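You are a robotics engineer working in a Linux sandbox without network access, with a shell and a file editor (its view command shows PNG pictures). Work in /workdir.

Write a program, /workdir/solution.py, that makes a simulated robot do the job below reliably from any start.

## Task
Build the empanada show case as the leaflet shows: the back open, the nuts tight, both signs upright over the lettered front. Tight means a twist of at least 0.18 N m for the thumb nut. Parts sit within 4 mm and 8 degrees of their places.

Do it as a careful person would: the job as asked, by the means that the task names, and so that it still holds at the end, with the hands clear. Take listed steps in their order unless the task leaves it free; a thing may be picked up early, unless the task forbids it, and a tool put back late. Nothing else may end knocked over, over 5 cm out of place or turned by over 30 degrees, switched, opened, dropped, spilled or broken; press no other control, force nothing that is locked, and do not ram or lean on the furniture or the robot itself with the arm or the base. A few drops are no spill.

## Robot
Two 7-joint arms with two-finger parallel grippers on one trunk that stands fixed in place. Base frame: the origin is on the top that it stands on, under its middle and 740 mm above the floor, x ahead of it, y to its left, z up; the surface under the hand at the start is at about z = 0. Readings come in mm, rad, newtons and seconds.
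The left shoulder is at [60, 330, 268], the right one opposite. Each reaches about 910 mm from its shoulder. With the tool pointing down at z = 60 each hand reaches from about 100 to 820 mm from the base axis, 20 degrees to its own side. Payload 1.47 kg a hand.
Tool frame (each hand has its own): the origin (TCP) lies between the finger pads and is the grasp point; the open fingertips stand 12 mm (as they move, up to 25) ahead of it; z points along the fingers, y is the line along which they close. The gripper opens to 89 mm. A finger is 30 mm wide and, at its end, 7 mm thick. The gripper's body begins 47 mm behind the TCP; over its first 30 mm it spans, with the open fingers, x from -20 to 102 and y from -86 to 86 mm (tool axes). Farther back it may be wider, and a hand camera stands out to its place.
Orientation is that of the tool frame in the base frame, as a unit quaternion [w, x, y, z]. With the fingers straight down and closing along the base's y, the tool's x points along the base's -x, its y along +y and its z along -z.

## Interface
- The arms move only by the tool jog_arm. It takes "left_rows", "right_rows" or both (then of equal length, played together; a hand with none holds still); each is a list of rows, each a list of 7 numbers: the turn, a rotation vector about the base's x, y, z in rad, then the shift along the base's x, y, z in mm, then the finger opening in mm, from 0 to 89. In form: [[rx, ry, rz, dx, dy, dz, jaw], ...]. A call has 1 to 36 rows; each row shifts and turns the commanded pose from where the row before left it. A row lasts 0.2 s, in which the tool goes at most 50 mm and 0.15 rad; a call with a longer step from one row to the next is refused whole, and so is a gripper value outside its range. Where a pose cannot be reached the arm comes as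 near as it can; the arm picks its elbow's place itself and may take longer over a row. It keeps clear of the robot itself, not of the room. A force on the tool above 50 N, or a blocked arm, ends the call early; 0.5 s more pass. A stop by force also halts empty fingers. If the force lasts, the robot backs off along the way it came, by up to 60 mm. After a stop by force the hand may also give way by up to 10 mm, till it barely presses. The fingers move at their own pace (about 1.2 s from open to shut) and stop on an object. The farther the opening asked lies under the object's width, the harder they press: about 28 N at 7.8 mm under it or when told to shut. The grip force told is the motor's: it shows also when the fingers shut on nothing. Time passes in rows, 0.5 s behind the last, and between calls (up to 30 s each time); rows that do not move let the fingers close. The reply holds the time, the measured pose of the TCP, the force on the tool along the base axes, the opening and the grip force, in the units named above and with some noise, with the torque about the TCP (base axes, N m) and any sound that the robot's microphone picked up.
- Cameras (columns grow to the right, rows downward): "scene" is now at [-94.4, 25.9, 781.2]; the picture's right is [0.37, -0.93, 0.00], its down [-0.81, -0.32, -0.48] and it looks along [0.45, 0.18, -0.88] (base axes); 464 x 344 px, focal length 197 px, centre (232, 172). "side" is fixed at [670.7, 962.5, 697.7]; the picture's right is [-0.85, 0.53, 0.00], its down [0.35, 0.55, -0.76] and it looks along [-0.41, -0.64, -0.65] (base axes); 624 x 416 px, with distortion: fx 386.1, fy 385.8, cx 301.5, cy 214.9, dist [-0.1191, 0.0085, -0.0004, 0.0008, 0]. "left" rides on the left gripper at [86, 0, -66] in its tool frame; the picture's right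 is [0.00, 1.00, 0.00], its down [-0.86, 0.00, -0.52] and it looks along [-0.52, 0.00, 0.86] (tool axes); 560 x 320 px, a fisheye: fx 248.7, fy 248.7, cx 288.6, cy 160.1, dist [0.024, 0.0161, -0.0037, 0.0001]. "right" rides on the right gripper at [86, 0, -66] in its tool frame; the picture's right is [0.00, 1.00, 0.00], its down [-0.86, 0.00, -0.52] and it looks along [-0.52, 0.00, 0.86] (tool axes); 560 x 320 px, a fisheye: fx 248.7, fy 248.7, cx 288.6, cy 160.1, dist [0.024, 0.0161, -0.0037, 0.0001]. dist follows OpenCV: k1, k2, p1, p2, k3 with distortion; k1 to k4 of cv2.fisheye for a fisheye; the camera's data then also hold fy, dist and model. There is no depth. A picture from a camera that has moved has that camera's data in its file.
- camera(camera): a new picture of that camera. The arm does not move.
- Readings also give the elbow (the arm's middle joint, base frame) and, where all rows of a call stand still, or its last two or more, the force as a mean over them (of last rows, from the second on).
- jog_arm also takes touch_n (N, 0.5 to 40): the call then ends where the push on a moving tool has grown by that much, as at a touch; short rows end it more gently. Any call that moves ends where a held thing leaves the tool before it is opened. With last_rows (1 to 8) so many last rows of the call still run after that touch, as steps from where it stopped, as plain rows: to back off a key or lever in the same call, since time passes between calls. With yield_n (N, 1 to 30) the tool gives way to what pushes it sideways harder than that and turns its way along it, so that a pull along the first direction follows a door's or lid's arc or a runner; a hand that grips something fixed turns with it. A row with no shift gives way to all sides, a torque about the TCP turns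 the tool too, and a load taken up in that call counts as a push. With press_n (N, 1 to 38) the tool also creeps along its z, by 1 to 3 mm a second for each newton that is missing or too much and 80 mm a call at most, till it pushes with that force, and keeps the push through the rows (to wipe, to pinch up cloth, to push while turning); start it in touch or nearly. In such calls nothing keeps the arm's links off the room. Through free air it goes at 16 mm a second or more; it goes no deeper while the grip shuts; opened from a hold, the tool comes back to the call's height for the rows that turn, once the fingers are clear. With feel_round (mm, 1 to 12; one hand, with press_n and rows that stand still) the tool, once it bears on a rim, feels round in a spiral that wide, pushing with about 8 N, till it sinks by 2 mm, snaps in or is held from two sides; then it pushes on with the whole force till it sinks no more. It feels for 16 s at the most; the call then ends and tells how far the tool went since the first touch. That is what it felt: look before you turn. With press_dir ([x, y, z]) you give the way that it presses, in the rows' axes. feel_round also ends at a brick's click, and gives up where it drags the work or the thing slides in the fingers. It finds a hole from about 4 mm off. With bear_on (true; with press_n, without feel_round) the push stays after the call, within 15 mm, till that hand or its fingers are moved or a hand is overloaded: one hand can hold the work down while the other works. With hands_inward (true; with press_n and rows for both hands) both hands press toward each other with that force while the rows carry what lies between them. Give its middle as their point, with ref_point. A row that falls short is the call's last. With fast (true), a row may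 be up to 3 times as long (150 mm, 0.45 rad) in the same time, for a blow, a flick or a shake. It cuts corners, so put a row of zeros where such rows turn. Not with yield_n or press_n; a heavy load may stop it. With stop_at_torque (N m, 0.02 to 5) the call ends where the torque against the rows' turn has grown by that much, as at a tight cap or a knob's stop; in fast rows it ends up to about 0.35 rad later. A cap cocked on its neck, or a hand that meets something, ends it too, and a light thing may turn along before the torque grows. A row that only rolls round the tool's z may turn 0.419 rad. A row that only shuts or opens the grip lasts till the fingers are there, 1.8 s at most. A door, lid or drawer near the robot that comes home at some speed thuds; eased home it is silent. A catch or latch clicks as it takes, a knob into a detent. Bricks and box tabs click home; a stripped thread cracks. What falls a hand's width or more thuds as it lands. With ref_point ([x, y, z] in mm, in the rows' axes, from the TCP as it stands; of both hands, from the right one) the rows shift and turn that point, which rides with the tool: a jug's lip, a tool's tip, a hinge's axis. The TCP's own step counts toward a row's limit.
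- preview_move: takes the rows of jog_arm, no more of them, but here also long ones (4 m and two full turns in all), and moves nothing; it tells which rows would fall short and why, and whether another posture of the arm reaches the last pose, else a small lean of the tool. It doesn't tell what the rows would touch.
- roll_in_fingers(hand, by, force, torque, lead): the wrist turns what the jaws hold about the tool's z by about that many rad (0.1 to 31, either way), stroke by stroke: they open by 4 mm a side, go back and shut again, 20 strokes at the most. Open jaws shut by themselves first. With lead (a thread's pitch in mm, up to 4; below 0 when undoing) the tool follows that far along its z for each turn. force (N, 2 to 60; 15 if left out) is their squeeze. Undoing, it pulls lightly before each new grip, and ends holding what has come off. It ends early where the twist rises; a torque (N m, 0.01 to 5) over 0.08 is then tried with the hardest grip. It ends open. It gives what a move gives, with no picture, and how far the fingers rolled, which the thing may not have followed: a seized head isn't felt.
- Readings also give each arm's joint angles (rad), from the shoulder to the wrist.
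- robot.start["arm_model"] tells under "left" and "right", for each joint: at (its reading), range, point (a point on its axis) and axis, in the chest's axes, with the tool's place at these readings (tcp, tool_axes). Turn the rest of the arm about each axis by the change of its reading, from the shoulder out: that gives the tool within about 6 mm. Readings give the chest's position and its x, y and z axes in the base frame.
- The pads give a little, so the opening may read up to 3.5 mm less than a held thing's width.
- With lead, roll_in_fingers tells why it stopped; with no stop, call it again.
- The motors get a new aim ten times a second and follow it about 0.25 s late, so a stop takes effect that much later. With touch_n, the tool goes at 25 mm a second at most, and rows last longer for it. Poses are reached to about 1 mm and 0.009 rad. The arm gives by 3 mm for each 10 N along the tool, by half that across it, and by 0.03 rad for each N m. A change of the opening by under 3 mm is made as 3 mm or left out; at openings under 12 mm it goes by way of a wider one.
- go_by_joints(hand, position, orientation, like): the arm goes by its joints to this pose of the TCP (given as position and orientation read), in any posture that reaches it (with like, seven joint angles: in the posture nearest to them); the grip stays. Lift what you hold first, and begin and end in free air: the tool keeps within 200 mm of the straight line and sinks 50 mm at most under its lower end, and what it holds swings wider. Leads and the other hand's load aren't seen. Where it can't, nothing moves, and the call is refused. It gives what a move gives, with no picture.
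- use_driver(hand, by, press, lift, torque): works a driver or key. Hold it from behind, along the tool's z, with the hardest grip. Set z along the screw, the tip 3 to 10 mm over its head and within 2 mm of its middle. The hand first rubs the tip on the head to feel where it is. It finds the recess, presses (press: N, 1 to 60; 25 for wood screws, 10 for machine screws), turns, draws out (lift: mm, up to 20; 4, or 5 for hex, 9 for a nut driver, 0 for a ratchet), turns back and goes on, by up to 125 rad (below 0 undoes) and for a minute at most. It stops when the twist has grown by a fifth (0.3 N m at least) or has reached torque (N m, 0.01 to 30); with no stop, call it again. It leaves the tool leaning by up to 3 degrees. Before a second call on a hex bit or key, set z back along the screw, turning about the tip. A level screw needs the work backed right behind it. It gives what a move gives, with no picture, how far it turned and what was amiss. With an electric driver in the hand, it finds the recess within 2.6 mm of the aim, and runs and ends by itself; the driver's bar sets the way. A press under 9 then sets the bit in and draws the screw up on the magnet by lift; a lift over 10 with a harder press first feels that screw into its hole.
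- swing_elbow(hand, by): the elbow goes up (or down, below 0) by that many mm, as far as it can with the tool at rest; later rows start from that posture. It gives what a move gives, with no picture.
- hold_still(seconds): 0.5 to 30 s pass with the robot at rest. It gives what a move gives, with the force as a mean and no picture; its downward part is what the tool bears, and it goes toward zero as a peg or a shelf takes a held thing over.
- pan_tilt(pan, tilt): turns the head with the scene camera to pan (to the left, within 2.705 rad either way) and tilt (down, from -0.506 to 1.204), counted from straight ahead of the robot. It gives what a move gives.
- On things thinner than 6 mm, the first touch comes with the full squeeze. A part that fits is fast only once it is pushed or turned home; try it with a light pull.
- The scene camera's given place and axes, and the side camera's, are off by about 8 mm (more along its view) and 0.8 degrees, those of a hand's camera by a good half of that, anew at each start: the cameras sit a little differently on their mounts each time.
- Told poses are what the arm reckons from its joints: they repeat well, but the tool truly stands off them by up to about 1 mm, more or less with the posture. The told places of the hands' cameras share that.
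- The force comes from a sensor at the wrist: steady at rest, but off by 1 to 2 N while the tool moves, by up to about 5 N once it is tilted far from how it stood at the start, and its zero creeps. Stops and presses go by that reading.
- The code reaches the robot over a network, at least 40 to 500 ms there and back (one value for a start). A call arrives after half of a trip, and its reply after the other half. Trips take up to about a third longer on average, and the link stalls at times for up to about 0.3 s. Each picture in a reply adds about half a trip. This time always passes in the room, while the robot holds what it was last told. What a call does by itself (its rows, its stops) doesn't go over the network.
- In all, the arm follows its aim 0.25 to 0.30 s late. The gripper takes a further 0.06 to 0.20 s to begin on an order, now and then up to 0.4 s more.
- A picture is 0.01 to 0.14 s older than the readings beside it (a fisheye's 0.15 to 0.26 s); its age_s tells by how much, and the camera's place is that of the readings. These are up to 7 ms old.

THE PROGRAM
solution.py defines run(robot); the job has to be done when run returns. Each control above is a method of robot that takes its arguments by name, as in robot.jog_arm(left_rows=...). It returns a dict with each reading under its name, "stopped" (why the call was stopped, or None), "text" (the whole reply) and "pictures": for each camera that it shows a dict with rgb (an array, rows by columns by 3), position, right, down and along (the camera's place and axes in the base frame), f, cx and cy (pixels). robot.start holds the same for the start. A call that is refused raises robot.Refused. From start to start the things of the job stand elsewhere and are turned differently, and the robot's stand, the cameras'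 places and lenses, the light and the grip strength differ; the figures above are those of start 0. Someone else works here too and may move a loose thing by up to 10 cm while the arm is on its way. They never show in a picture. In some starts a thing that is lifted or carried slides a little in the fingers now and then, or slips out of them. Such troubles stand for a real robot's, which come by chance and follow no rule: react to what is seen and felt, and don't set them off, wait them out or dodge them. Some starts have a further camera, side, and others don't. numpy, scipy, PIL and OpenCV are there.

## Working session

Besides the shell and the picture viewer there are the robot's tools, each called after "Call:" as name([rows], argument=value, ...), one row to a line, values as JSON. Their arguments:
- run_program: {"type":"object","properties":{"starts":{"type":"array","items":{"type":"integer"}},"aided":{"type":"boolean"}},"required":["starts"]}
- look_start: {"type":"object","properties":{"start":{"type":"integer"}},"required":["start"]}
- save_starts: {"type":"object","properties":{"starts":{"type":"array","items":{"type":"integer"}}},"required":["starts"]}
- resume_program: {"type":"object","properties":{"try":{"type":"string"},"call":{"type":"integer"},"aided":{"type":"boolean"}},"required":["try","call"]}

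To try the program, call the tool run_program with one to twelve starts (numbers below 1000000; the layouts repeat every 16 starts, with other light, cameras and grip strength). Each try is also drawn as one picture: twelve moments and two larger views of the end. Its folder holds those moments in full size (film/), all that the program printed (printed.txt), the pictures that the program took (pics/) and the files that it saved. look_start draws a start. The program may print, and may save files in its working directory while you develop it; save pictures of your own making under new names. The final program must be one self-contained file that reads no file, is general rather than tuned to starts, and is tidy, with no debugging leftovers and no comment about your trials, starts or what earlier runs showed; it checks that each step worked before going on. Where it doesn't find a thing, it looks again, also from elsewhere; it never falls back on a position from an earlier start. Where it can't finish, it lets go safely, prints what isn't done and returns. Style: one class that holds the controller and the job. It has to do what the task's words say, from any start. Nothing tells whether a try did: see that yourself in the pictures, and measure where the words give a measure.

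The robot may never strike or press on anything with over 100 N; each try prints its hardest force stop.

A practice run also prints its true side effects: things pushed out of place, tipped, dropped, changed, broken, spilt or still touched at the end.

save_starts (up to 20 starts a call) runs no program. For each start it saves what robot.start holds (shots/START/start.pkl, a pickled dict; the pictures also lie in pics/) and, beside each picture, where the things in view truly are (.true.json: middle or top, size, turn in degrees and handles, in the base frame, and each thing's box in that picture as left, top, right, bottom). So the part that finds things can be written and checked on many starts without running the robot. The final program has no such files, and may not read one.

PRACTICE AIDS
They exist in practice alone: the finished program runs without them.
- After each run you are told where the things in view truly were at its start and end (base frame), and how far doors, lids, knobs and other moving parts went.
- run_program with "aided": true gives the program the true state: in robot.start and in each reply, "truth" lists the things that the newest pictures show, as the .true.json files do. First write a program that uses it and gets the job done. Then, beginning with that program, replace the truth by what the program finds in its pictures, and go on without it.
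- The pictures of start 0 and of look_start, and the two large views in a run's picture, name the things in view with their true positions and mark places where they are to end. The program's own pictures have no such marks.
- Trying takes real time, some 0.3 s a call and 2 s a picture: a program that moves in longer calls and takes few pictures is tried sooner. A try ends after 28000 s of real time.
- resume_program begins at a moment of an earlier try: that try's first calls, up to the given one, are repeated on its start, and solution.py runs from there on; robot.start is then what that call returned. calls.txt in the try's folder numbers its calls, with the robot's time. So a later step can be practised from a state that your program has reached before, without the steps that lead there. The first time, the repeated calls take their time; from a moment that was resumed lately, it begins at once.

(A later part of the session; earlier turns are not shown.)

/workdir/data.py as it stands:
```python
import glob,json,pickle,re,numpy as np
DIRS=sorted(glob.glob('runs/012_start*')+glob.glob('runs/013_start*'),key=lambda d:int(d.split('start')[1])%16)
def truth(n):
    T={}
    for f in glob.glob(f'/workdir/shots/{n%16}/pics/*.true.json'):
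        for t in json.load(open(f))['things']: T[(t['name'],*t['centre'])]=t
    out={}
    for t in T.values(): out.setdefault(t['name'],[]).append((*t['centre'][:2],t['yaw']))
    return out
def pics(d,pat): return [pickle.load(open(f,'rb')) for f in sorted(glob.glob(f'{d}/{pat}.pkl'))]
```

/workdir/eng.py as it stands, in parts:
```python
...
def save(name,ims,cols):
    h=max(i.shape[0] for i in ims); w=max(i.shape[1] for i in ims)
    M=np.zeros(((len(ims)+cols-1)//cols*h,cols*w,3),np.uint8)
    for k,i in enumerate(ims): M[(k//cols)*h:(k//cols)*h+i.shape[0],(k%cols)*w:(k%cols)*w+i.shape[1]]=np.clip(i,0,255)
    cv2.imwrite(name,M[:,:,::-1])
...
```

View /workdir/v/a.png

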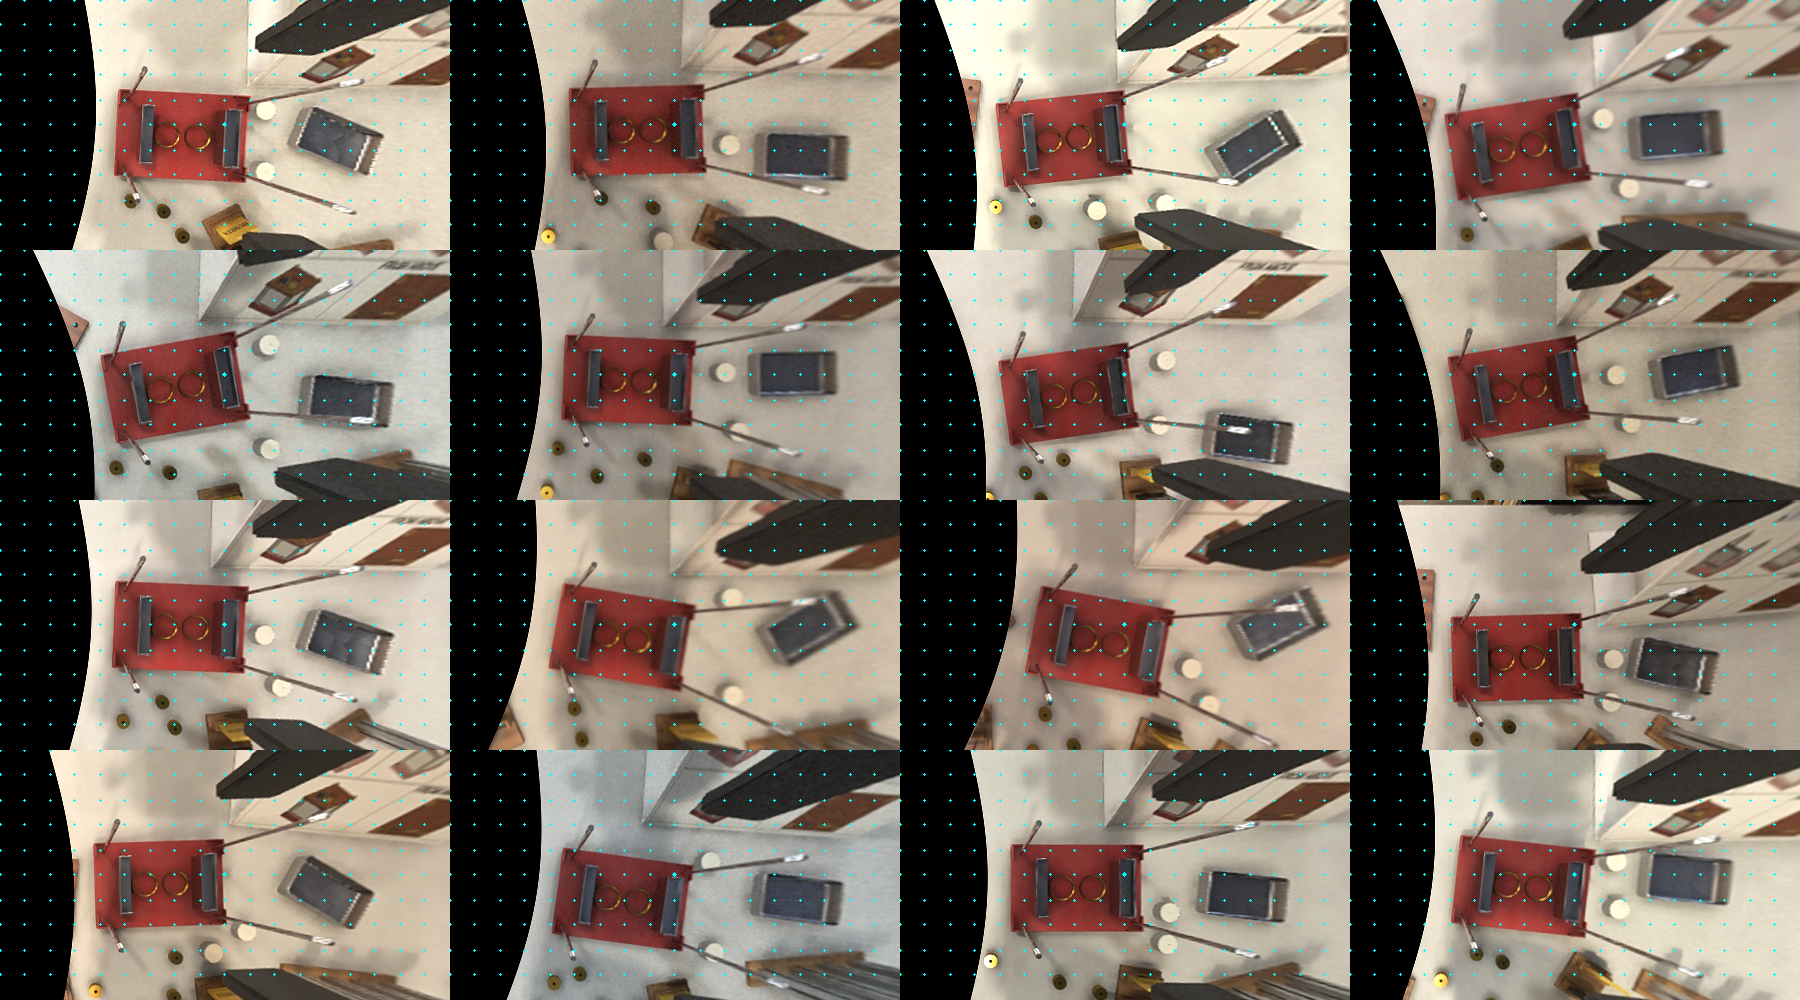

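```bash
mkdir -p /workdir/src && cd /workdir/src && cat > a_head.py <<'E'
"""Builds the empanada show case.

Things are found in the pictures of a hand camera: roughly by colour and shape on
a plan of the table, then exactly by fitting their edges. Lengths are in mm and
angles in degrees. Poses are 4 x 4 matrices in the robot's base frame. A thing's
own frame lies in the middle of its underside, with x along its length; the case
has its lettered front towards its -y.
"""
import itertools
from types import SimpleNamespace

import cv2
import numpy as np
from numpy.linalg import inv, norm
from scipy.spatial.transform import Rotation

# Half length, half width and height.
SIZE = {
    'base': (120, 80, 27), 'roof': (120, 80, 6), 'tray': (75, 42.5, 20),
    'tea light': (19, 19, 16), 'nut': (13, 13, 13), 'post': (12, 12, 120),
    'long pane': (94.5, 2, 118), 'short pane': (54.5, 2, 118),
    'black sign': (28, 3, 44), 'yellow sign': (28, 3, 44),
    'post rack': (113.5, 20, 8), 'pane rack': (109, 56, 8), 'sign rack': (39, 39.5, 8),
}
ROUND = ('tea light', 'nut')
RACKS = {
    'pane rack': [('long pane', 0, 45), ('short pane', 45, 0), ('short pane', -45, -45)],
    'post rack': [('post', x, 0) for x in (-90, -30, 30, 90)],
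    'sign rack': [('yellow sign', 0, 24), ('black sign', 0, -24)],
}
RODS = [(102, -62), (102, 62), (-102, 62), (-102, -62)]
RINGS = (-28, 28)
HOLDERS = {'black sign': (-42, -52), 'yellow sign': (42, -52)}
DECK, LEDGE, EAVES, ROD_TOP = 27, 53, 147, 167  # heights of the case

# Colour contrasts that mark an edge; ANY takes every change of colour.
RED, WARM, YELLOW, BLACK, ANY = (1, -.5, -.5), (1, 0, -1), (.3, .7, -1), (-.5, -.5, 0), (0, 0, 0)

DOWN = np.diag([-1.0, 1.0, -1.0, 1.0])  # the tool with its fingers straight down
CELL = 2.0  # grain of the plan of the table


def pose(x=0, y=0, z=0, roll=0, pitch=0, yaw=0):
    """A shift and a turn, the latter given as a rotation vector."""
    matrix = np.eye(4)
    matrix[:3, :3] = cv2.Rodrigues(np.radians([float(roll), pitch, yaw]))[0]
    matrix[:3, 3] = x, y, z
    return matrix


def at(frame, points):
    return np.asarray(points, float) @ frame[:3, :3].T + frame[:3, 3]


def heading(frame):
    return np.degrees(np.arctan2(frame[1, 0], frame[0, 0]))


def apart(a, b):
    """Distance of two poses in plan."""
    return norm(a[:2, 3] - b[:2, 3])


def ramp(value, zero, one):
    return np.clip((value - zero) / (one - zero), 0, 1)


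def fingertip(opening):
    """How far the fingertips stand ahead of the TCP."""
    return np.interp(opening, (0, 26, 38, 60, 89), (24.7, 25.2, 24.2, 21.0, 12.2))


def block(low, high, step):
    """Points that fill a box."""
    axes = [np.linspace(a, b, int(np.ceil((b - a) / step)) + 1) for a, b in zip(low, high)]
    return np.stack(np.meshgrid(*axes), -1).reshape(-1, len(axes))


# An edge is a row of point, direction and contrast, with the thing on its left.

def line(a, b, count, contrast=ANY):
    a, b = np.array(a, float), np.array(b, float)
    share = (np.arange(count)[:, None] + 0.5) / count
    return np.hstack([a + share * (b - a), np.tile([*(b - a) / norm(b - a), *contrast], (count, 1))])


def circle(x, y, z, radius, count, contrast=ANY):
    angle = np.linspace(0, 2 * np.pi, count, endpoint=False)
    c, s, o = np.cos(angle), np.sin(angle), np.zeros(count)
    return np.c_[x + radius * c, y + radius * s, z + o, -s, c, o, np.tile(contrast, (count, 1))]


def rounded(edges, radius, eye):
    """The outline, seen from the eye, of edges that are rounded by a radius."""
    outward = np.cross(edges[:, 3:6], eye - edges[:, :3])
    return np.c_[edges[:, :3] + radius * outward / norm(outward, axis=1)[:, None], edges[:, 3:]]


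def tube(axis, radius, eye):
    return rounded(np.vstack([axis, axis * [1, 1, 1, -1, -1, -1, 1, 1, 1]]), radius, eye)


def rim(half_x, half_y, top, inset, step, contrast=ANY, foot=None, eye=None, x=0, y=0):
    """The sides of a rectangle; with a foot, those that face the eye are taken down there."""
    sides = []
    for normal, out, half in (((1, 0), half_x, half_y), ((0, 1), half_y, half_x),
                              ((-1, 0), half_x, half_y), ((0, -1), half_y, half_x)):
        middle = np.array([x + out * normal[0], y + out * normal[1], top], float)
        if foot is not None and (eye - middle)[:2] @ normal > 0:
            middle[2] = foot
        along = np.array([-normal[1], normal[0], 0]) * max(half - inset, 0.5)
        sides.append(line(middle - along, middle + along, max(2, int(2 * norm(along) / step)), contrast))
    return np.vstack(sides)


def flanks(half_x, half_y, low, high, count, eye, contrast=ANY):
    """The two upright edges that bound a box as seen from the eye."""
    corners = np.array(list(itertools.product((-half_x, half_x), (-half_y, half_y))))
    sight = (corners - eye[:2]) @ [1, 1j]
    bearing = np.angle(sight / -(eye[0] + 1j * eye[1]))
    left, right = corners[bearing.argmax()], corners[bearing.argmin()]
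    return np.vstack([line((*left, high), (*left, low), count, contrast),
                      line((*right, low), (*right, high), count, contrast)])


def outline(kind, eye):
    """The edges of a thing that show from an eye, both in the thing's frame."""
    if kind == 'bare base':
        return np.vstack([outline('base', eye)]
                         + [tube(line((x, y, 60), (x, y, 160), 16), 2.8, eye) for x, y in RODS]
                         + [tube(circle(x, 0, 30, 21.9, 20, YELLOW), 2.2, eye) for x in RINGS])
    if kind == 'rod':
        return np.vstack([tube(line((0, 0, -11), (0, 0, -2), 8), 2.9, eye), circle(0, 0, 0, 2.5, 12)])
    half_x, half_y, height = SIZE[kind]
    if kind == 'base':
        return rounded(rim(half_x - 2.8, half_y - 2.8, height - 2.8, 28, 4, RED, 3.8, eye), 2.8, eye)
    if kind == 'roof':
        return np.vstack([rounded(rim(half_x - 1, half_y - 1, height - 1, 4, 5, WARM, 1, eye), 1, eye)]
                         + [circle(x, y, height, 4.2, 8) for x, y in RODS]
                         + [rim(28.9, 3.5, 17, 1.5, 3, BLACK, x=x, y=y) for x, y in HOLDERS.values()])
    if kind in RACKS:
        return rim(half_x, half_y, height, 4, 4, WARM, 0, eye)
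    if kind == 'tray':
        return rounded(rim(half_x - 1, half_y - 1, height - 1, 10, 3), 1, eye)
    if kind in ROUND:
        foot = circle(0, 0, 0, half_x, 40)
        facing = ((eye - foot[:, :3]) * foot[:, :3])[:, :2].sum(1) > 0
        hole = [circle(0, 0, height, 3, 16)] if kind == 'nut' else []
        return np.vstack([circle(0, 0, height, half_x - 0.3, 40), foot[facing][::2], *hole])
    if kind == 'post':
        quarter = np.vstack([line((11.7, -11, height), (11.7, -4, height), 4),
                             line((11.7, 4, height), (11.7, 11, height), 4),
                             line((11, -3.2, height), (8, -3.2, height), 2),
                             line((8, 3.2, height), (11, 3.2, height), 2),
                             line((6.8, -2.5, height), (6.8, 2.5, height), 2),
                             line((3.7, 2.8, height), (3.7, -2.8, height), 3)])
        turns = [pose(yaw=yaw) for yaw in (0, 90, 180, 270)]
        return np.vstack([np.c_[at(t, quarter[:, :3]), at(t, quarter[:, 3:6]), quarter[:, 6:]] for t in turns]
                         + [flanks(11.8, 11.8, 4, height - 4, 16, eye)])
    if kind.endswith('pane'):
        x = half_x - 13.6
        return tube(np.vstack([line((-x, 0, 30), (-x, 0, 98), 16, RED), line((x, 0, 30), (x, 0, 98), 16, RED),
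                               line((6 - x, 0, 105), (x - 6, 0, 105), 24, RED)]), 2.2, eye)
    return np.vstack([rim(half_x - 0.3, half_y - 0.3, height, 1, 2.5),
                      flanks(half_x - 0.2, half_y - 0.2, 14, height - 2, 12, eye)])


def stencil(kind):
    """How a thing looks from above: rows of (tint, height, weight, points in plan)."""
    half_x, half_y, height = SIZE[kind]
    margin = 8 if kind in ROUND else 14
    points = block((-half_x - margin, -half_y - margin), (half_x + margin, half_y + margin), CELL / 2)
    if kind in ROUND:
        beyond = norm(points, axis=1) - half_x
    else:
        beyond = (abs(points) - [half_x, half_y]).max(1)
    inside, around = points[beyond < -1], points[(beyond > 3) & (beyond < margin)]
    if kind == 'tea light':
        return [('ring', height, 0.8, points[abs(beyond) < 1]), ('cream', height, 0.4, inside),
                ('cream', height, -0.4, around), ('warm', height, -1, inside), ('dark', height, -0.5, inside)]
    if kind == 'nut':
        return [('ring', height, 0.5, points[abs(beyond) < 1]), ('yellow', height, 0.6, inside),
                ('warm', height, -0.8, around)]
    tint = {'base': 'red', 'tray': 'dark'}.get(kind, 'wood')
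    rows = [(tint, height, 1, inside), (tint, height, -1, around)]
    if kind == 'roof':
        front = block((-74, -59), (74, -45), CELL / 2)
        rows += [('yellow', 17, 0.3, front), ('yellow', 17, -0.3, -front)]
    return rows
E
cat > b_see.py <<'E'

    # ---------------------------------------------------------------- pictures

    def develop(self, picture, tool, opening):
        """Turns a picture into a view: white balanced, with the fingers masked out."""
        axes = Rotation.from_matrix(np.array([picture[k] for k in ('right', 'down', 'along')], float).T)
        view = SimpleNamespace(arm=self.arm, told=pose(*picture['position']), tool=tool, lens=picture, tints=None)
        view.told[:3, :3] = axes.as_matrix()
        rgb = picture['rgb'].astype(np.float32)
        rows, columns = np.indices(rgb.shape[:2])
        view.free = (np.hypot(columns - picture['cx'], rows - picture['cy']) < 1.08 * picture['f']).astype(np.uint8)
        view.free[:3] = view.free[-3:] = view.free[:, :3] = view.free[:, -3:] = 0
        tip, gap = fingertip(opening) + 1, opening / 2 - 1
        for side in (1, -1):
            for depths, thickness in (((tip - 16, tip), 10), ((tip - 45, tip - 10), 18), ((-60, tip - 38), 46)):
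                self.hide(view, at(tool, block((-17, gap, depths[0]), (17, gap + thickness, depths[1]), 9) * [1, side, 1]))
        if self.arm.white is None:
            pixels = rgb[view.free > 0][::7]
            level = pixels.max(1)
            self.arm.white = np.median(pixels[(level > np.median(level)) & (pixels.min(1) > 0.65 * level)], 0)
        view.rgb = rgb * (160 / self.arm.white).astype(np.float32)
        return view

    def hide(self, view, points):
        hull = cv2.convexHull(np.round(self.project(view, points)).astype(np.int32))
        cv2.fillConvexPoly(view.free, hull, 0)

    @staticmethod
    def project(view, points, camera=None):
        camera = view.told @ view.arm.mount if camera is None else camera
        local = (points - camera[:3, 3]) @ camera[:3, :3]
        radius = np.hypot(local[..., 0], local[..., 1]) + 1e-9
        angle, lens = np.arctan2(radius, local[..., 2]), view.lens
        scale = angle * np.polyval([*lens['dist'][::-1], 1], angle ** 2) / radius
        return local[..., :2] * scale[..., None] * [lens['f'], lens['fy']] + [lens['cx'], lens['cy']]

    @staticmethod
    def sample(image, pixels):
        return cv2.remap(image, pixels.astype(np.float32), None, cv2.INTER_LINEAR)

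    @staticmethod
    def tints(view):
        """How much each pixel looks like each of the things' colours, from 0 to 1."""
        if view.tints is None:
            r, g, b = np.log(cv2.GaussianBlur(view.rgb, (0, 0), 0.7) + 10).transpose(2, 0, 1)
            warm, hue, light = ramp(r - b, 0.14, 0.34), r - 2 * g + b, np.exp(g) / 170
            red, yellow = ramp(hue, 0.4, 0.6), ramp(r - b, 0.08, 0.25) * ramp(hue, -0.08, -0.25)
            view.tints = {'warm': warm, 'red': red, 'yellow': yellow, 'wood': warm * (1 - red) * (1 - yellow),
                          'dark': (1 - warm) * ramp(light, 0.75, 0.5), 'cream': ramp(g - b, 0, 0.05), 'ring': g}
        return view.tints

    # ---------------------------------------------------------------- finding things roughly

    def chart(self, views, tint, plan, height):
        """A tint on a level plane, averaged over the views that show each spot."""
        points = np.dstack([plan, np.full(plan.shape[:2], height)])
        total, weight = 0, 0.05
        for view in views:
            pixels = self.project(view, points)
            value = self.sample(self.tints(view)[tint], pixels)
            if tint == 'ring':  # the edges' strength and doubled direction
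                slope = cv2.Sobel(value, -1, 1, 0) + 1j * cv2.Sobel(value, -1, 0, 1)
                value = slope ** 2 / (abs(slope) ** 2 + 0.02)
            sight = view.told[:3, 3] - points
            seen = self.sample(view.free, pixels) * (sight[..., 2] / norm(sight, axis=2)) ** 2
            total, weight = total + seen * value, weight + seen
        return total / weight

    def spot(self, kind, views, plan, taken, count=1, floor=0):
        """The best places for a kind of thing on the plan, as (score, pose), outside the taken things."""
        rows = [(self.chart(views, tint, plan, floor + height), weight, points)
                for tint, height, weight, points in stencil(kind)]
        size = int(max(norm(points, axis=1).max() for _, _, points in rows) / CELL) + 2
        yaws = [0] if kind in ROUND else np.arange(0, 360 if kind == 'roof' else 180, 3)
        best, best_yaw = np.full(plan.shape[:2], -1.0), np.zeros(plan.shape[:2])
        for yaw in yaws:
            score = 0
            for chart, weight, points in rows:
                turned = points @ [1, 1j] * np.exp(1j * np.radians(yaw)) / CELL
                cells = np.round([turned.imag, turned.real]).astype(int) + size
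                values = turned ** 2 / abs(turned) ** 2 if np.iscomplexobj(chart) else np.ones(len(points))
                for part in (np.real, np.imag) if np.iscomplexobj(chart) else (np.real,):
                    kernel = np.zeros((2 * size + 1,) * 2, np.float32)
                    np.add.at(kernel, tuple(cells), part(values) * weight / len(points))
                    score = score + cv2.filter2D(part(chart).astype(np.float32), -1, kernel,
                                                 borderType=cv2.BORDER_CONSTANT)
            best_yaw[score > best], best = yaw, np.maximum(best, score)
        found, taken = [], list(taken)
        while len(found) < count:
            for other, where in taken:
                local = (plan - where[:2, 3]) @ where[:2, :2]
                best[(abs(local) < np.add(SIZE[other][:2], 0.6 * SIZE[kind][1])).all(2)] = -1
            cell = np.unravel_index(best.argmax(), best.shape)
            found.append((best[cell], pose(*plan[cell], floor, yaw=best_yaw[cell])))
            taken = [(kind, found[-1][1])]
        return found

    # ---------------------------------------------------------------- fitting edges

    def probe(self, view, kind, where, reach):
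        """The edges of a thing in a view, with the contrast found along each one's normal."""
        edges = outline(kind, at(inv(where), (view.told @ view.arm.mount)[:3, 3]))
        points = at(where, edges[:, :3])
        pixels = self.project(view, points)
        along = self.project(view, at(where, edges[:, :3] + 0.3 * edges[:, 3:6])) - pixels
        along /= norm(along, axis=1)[:, None] + 1e-9
        normal = along[:, ::-1] * [1, -1]
        steps = np.arange(-2 * reach - 2, 2 * reach + 3) / 2
        path = pixels[:, None] + steps[:, None] * normal[:, None]
        colour = sum(self.sample(view.rgb, path + k * along[:, None]) for k in (-1, 0, 1)) / 3
        slope = (colour[:, 4:] + colour[:, 3:-1] - colour[:, 1:-3] - colour[:, :-4]) / 3
        contrast = np.where(edges[:, 6:].any(1)[:, None], np.einsum('ijk,ik->ij', slope, edges[:, 6:]),
                            norm(slope, axis=2) / 1.7) * self.sample(view.free, path[:, 2:-2])
        seen = self.sample(view.free, pixels[None])[0] > 0
        return SimpleNamespace(view=view, points=points[seen], pixels=pixels[seen], normal=normal[seen],
                               contrast=contrast[seen], steps=steps[2:-2])

    @staticmethod
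    def peaks(probe):
        """For each edge, the offset in pixels to the clearest contrast near it, and whether there is one."""
        value, steps = probe.contrast, probe.steps
        crest = (value[:, 1:-1] >= value[:, :-2]) & (value[:, 1:-1] >= value[:, 2:])
        index = (value[:, 1:-1] * crest * np.exp(-0.6 * (steps[1:-1] / steps[-1]) ** 2)).argmax(1) + 1
        before, top, after = (value[np.arange(len(value)), index + k] for k in (-1, 0, 1))
        offset = steps[index] + 0.25 * np.clip((before - after) / np.minimum(before - 2 * top + after, -1e-6), -1, 1)
        return offset, (top >= np.maximum(before, after)) & (top > 3)

    def slopes(self, probe, moves):
        """How far each edge shifts along its normal, in pixels, under each of some small moves."""
        return np.array([((self.project(probe.view, at(move, probe.points)) - probe.pixels) * probe.normal).sum(1)
                         for move in moves]).T

    @staticmethod
    def solve(slopes, offsets, stiffness, drift):
        """A least-squares step that gives little weight to stray edges; stiffness holds back the drift."""
        step = np.zeros(slopes.shape[1])
        for spread in (1.5, 0.8, 0.5, 0.5):
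            weighted = slopes.T / (1 + ((offsets - slopes @ step) / spread) ** 2)
            step = np.linalg.solve(weighted @ slopes + np.diag(stiffness), weighted @ offsets - stiffness * drift)
        return step

    def fit(self, kind, guess, views, doubt, frame=None):
        """Refines a pose that may be off by doubt (x, y, z, roll, pitch, yaw in the frame's axes).

        Returns the pose and the share of the visible edges that the pictures bear out.
        """
        frame = guess if frame is None else frame
        free = np.flatnonzero(doubt)
        axes, doubt, change = np.eye(6)[free], np.array(doubt, float)[free], np.zeros(len(free))
        moves = [frame @ pose(*axis / 10) @ inv(frame) for axis in axes]
        for search in (1, 0.25, 0, 0, 0):
            where = frame @ pose(*change @ axes) @ inv(frame) @ guess
            probes = [self.probe(view, kind, where, 40 if search else 2) for view in views]
            if sum(len(probe.points) for probe in probes) < 12:
                return guess, 0.0
            slopes = 10 * np.vstack([self.slopes(probe, moves) for probe in probes])
            if search:
                pixels = search * doubt * np.percentile(abs(slopes), 90, axis=0)
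                counts = np.clip(np.ceil(pixels / 0.8), 1, 11).astype(int)
                trials = block(-counts, counts, 1) * search * doubt / counts
                value = np.vstack([probe.contrast for probe in probes]).clip(0)
                value = cv2.GaussianBlur(value / (value + 10), (21, 1), max(0.5, (pixels / counts).max()))
                cells = np.clip(2 * trials @ slopes.T + 80.5, 0, 160).astype(int)
                score = value[np.arange(len(value)), cells].mean(1)
                change += trials[(score - 0.01 * norm((change + trials) / doubt, axis=1)).argmax()]
            else:
                offsets, found = map(np.concatenate, zip(*map(self.peaks, probes)))
                change += self.solve(slopes[found], offsets[found], 1 / doubt ** 2, change)
        return frame @ pose(*change @ axes) @ inv(frame) @ guess, np.mean(found & (abs(offsets) < 1))

    def align_camera(self, views, base):
        """Finds how the hand's camera sits on its mount from views all round the base; returns the base's pose."""
        small = [pose(*axis / 10) for axis in np.eye(6)]
        drift = np.zeros(9 + 3 * len(views))
        stiffness = np.r_[np.full(9, 0.01), np.full(3 * len(views), 10.0)]
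        wobble = drift[9:].reshape(-1, 3)  # the arm stands a little differently in each view
        for reach in (9, 7, 5, 3, 2, 2, 2):
            rows, offsets = [], []
            for k, view in enumerate(views):
                probe = self.probe(view, 'bare base', pose(*wobble[k]) @ base, reach)
                offset, found = self.peaks(probe)
                camera = view.told @ self.arm.mount
                row = np.zeros((len(offset), len(drift)))
                row[:, :6] = self.slopes(probe, [camera @ inv(move) @ inv(camera) for move in small])
                row[:, 6:9] = self.slopes(probe, [base @ small[i] @ inv(base) for i in (0, 1, 5)])
                row[:, 9 + 3 * k:12 + 3 * k] = self.slopes(probe, small[:3])
                rows.append(10 * row[found])
                offsets.append(offset[found])
            step = self.solve(np.vstack(rows), np.concatenate(offsets), stiffness, drift)
            drift += step
            self.arm.mount = self.arm.mount @ pose(*step[:6])
            base = base @ pose(step[6], step[7], yaw=step[8])
        return base
E
cd ..; cat > off.py <<'E'
import sys,time; sys.path.insert(0,'/workdir')
exec(open('/workdir/src/a_head.py').read()+'\nclass V:\n'+open('/workdir/src/b_see.py').read())
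from data import *
from eng import save
np.set_printoptions(precision=2,suppress=True,linewidth=220)
def mk(): s=V(); s.arm=SimpleNamespace(mount=np.eye(4),white=None); return s
def dv(s,p):
    T=pose(*p['tool'][0]); T[:3,:3]=p['tool'][1]; return s.develop(p,T,p['width'])
def six(T): return np.r_[T[:3,3],np.degrees(Rotation.from_matrix(T[:3,:3]).as_rotvec())]
def xyw(T): return np.r_[T[:2,3],heading(T)]
def draw(s,v,items,sc=2,crop=None):
    im=cv2.resize(np.clip(v.rgb*(0.55+0.55*v.free[...,None]),0,255).astype(np.uint8),None,fx=sc,fy=sc,interpolation=cv2.INTER_CUBIC)
    for kind,T in items:
        p=s.probe(v,kind,T,2)
        if not len(p.points): continue
        o,f=s.peaks(p)
        for u,oo,ff in zip(p.pixels,o,f): cv2.circle(im,tuple(int(round(a)) for a in (u+.5)*sc-.5),1,(0,255,0) if ff and abs(oo)<1 else (255,0,255),-1)
    if crop:
        c=((p.pixels.mean(0)+.5)*sc).astype(int); im=cv2.getRectSubPix(im,(crop,crop),tuple(map(float,c)))
    return im[::-1,::-1]
E
cat > t.py <<'E'
from off import *
ims=[]; out={}
for d in DIRS:
    n=int(d.split('start')[1]); T=truth(n); s=mk(); t0=time.time()
    S=[dv(s,p) for p in pics(d,'sl[102]')][::1]; C=[dv(s,p) for p in pics(d,'cl?')]
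    plan=np.dstack(np.meshgrid(np.arange(0,640,CELL),np.arange(-360,720,CELL)))
    sc,b=s.spot('base',S,plan,[])[0]; b=b@pose(yaw=180) if b[1,0]>0 else b
    b1=s.align_camera(C+S[1:2],b); q=s.fit('bare base',b1,C,(1,1,0,0,0,1))[1]
    print(n,round(sc,2),xyw(b)-T['show case base'][0],xyw(b1)-T['show case base'][0],round(q,2),six(s.arm.mount),round(time.time()-t0,1),end=' | ')
    out[d]=(s.arm.mount,b1)
    if len(ims)<6: ims.append(draw(s,C[len(ims)%4],[('bare base',b1)],1.5))
    s=mk(); C=[dv(s,p) for p in pics(d,'cr?')]; b2=s.align_camera(C,b); print(xyw(b2)-xyw(b1),six(s.arm.mount))
pickle.dump(out,open('cal.pkl','wb')); save('v/a.png',ims,2)
E
python t.py
```

```text
16 0.7 [ 4.  3. -0.] [-0.28  0.01 -0.14] 0.92 [ 2.35  2.51  0.92 -0.19 -0.23 -0.11] 6.7 | [-0.36 -0.84  0.73] [-0.22  0.24  1.1  -0.03  0.39 -0.98]
1 0.66 [-4.  2. -2.] [-0.44 -0.56 -0.61] 0.9 [-2.22  0.12  2.31  0.58  0.17  0.13] 6.8 | [-0.69  0.59  1.55] [-1.94  5.88  8.34  0.13  0.81 -0.55]
2 0.64 [0. 1. 0.] [ 0.21  1.03 -0.18] 0.92 [ 1.08  1.74 -9.83  0.18 -0.28 -0.07] 6.0 | [ 0.48 -0.42 -0.23] [-0.27  2.99  3.47 -0.43  0.26  0.25]
3 0.65 [ 2.  1. -0.] [-0.49  0.81 -0.6 ] 0.88 [-1.73  6.1   5.41  0.76  0.1   0.65] 5.6 | [ 0.41  0.71 -0.51] [-1.92 -0.56  5.02  0.26  0.03  0.1 ]
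4 0.69 [ 0. -4. -1.] [ 0.22  0.47 -0.  ] 0.93 [-1.87 -1.68  8.28 -0.1  -0.43  0.02] 6.5 | [0.09 0.17 0.49] [ 1.65  3.63 -4.42  0.34  0.15  0.16]
21 0.65 [ 3.  6. -0.] [-0.46 -0.59 -0.  ] 0.88 [ 3.57  2.76 -4.02 -0.1  -0.27  0.26] 6.0 | [-0.82  0.51 -0.78] [-0.44  3.23 -8.04  0.29 -0.25  0.66]
22 0.64 [ 0. -3. -0.] [-0.54  0.01 -0.58] 0.92 [-1.43 -0.26 -5.69 -0.13 -0.39 -0.5 ] 6.2 | [-0.3   1.75 -1.35] [ 0.14  0.72 -0.71 -0.28 -0.77  1.52]
23 0.66 [ 8.  2. -1.] [ 0.22 -0.38 -0.3 ] 0.91 [-0.28  2.5  -3.14 -0.59  0.06  0.14] 6.3 | [-0.7   0.01 -0.81] [-0.01 -1.98 -5.91  0.66 -0.4   1.1 ]
24 0.67 [ 2. -1. -1.] [-0.35 -0.94 -0.58] 0.93 [ 0.13  1.44  0.45 -0.08 -0.43 -0.09] 6.3 | [ 0.38  0.04 -1.23] [-3.31  2.91 -4.94  0.31 -0.96  1.03]
25 0.65 [-7.  1.  1.] [-1.03 -0.2  -0.26] 0.89 [-0.1  -0.13 -2.02  0.81 -0.29  0.31] 6.3 | [ 1.1  -0.04 -0.18] [-1.31  2.68 -7.75  0.12 -0.16  1.04]
26 0.64 [-2.  3. -1.] [ 0.49 -1.04 -0.26] 0.91 [ 0.04 -4.5   3.59  0.12 -0.09  0.68] 6.2 | [-0.45  1.47  2.87] [-5.08 -0.5   3.55  0.04  1.5  -2.35]
27 0.68 [2. 7. 1.] [ 0.05  0.33 -0.44] 0.92 [ 3.47  1.47 -5.51  0.08  0.04  0.07] 6.1 | [-0.06 -0.36 -0.28] [-0.64  1.54 -8.19  0.37 -0.37  0.28]
28 0.67 [6. 3. 1.] [-0.19 -0.33 -0.31] 0.91 [ 2.42  4.93 -2.15 -0.24 -0.14  0.06] 6.5 | [0.11 1.03 0.96] [ 0.78 -0.76  4.72 -0.14  0.49 -0.17]
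29 0.65 [ 7.  0. -1.] [-0.44  0.21  0.14] 0.92 [-3.04  4.67  1.61 -0.19 -0.04  0.03] 6.3 | [ 0.34 -0.68 -1.5 ] [-0.42  3.02 -9.5   0.51 -0.54  1.52]
30 0.68 [2. 6. 1.] [ 0.56 -0.08  0.27] 0.92 [ 1.91 -2.08 -0.16 -0.35 -0.01  0.68] 5.8 | [-0.67 -0.38 -0.09] [ 0.08 -1.89 -2.14  0.16 -0.08  0.31]
31 0.68 [-3. -2. -0.] [-0.8   0.43 -0.06] 0.92 [ 1.2  -0.29  4.35  0.36 -0.34 -0.49] 5.6 | [0.02 0.75 1.06] [ 1.47  0.16 -4.57  0.04  1.31 -0.88]
```

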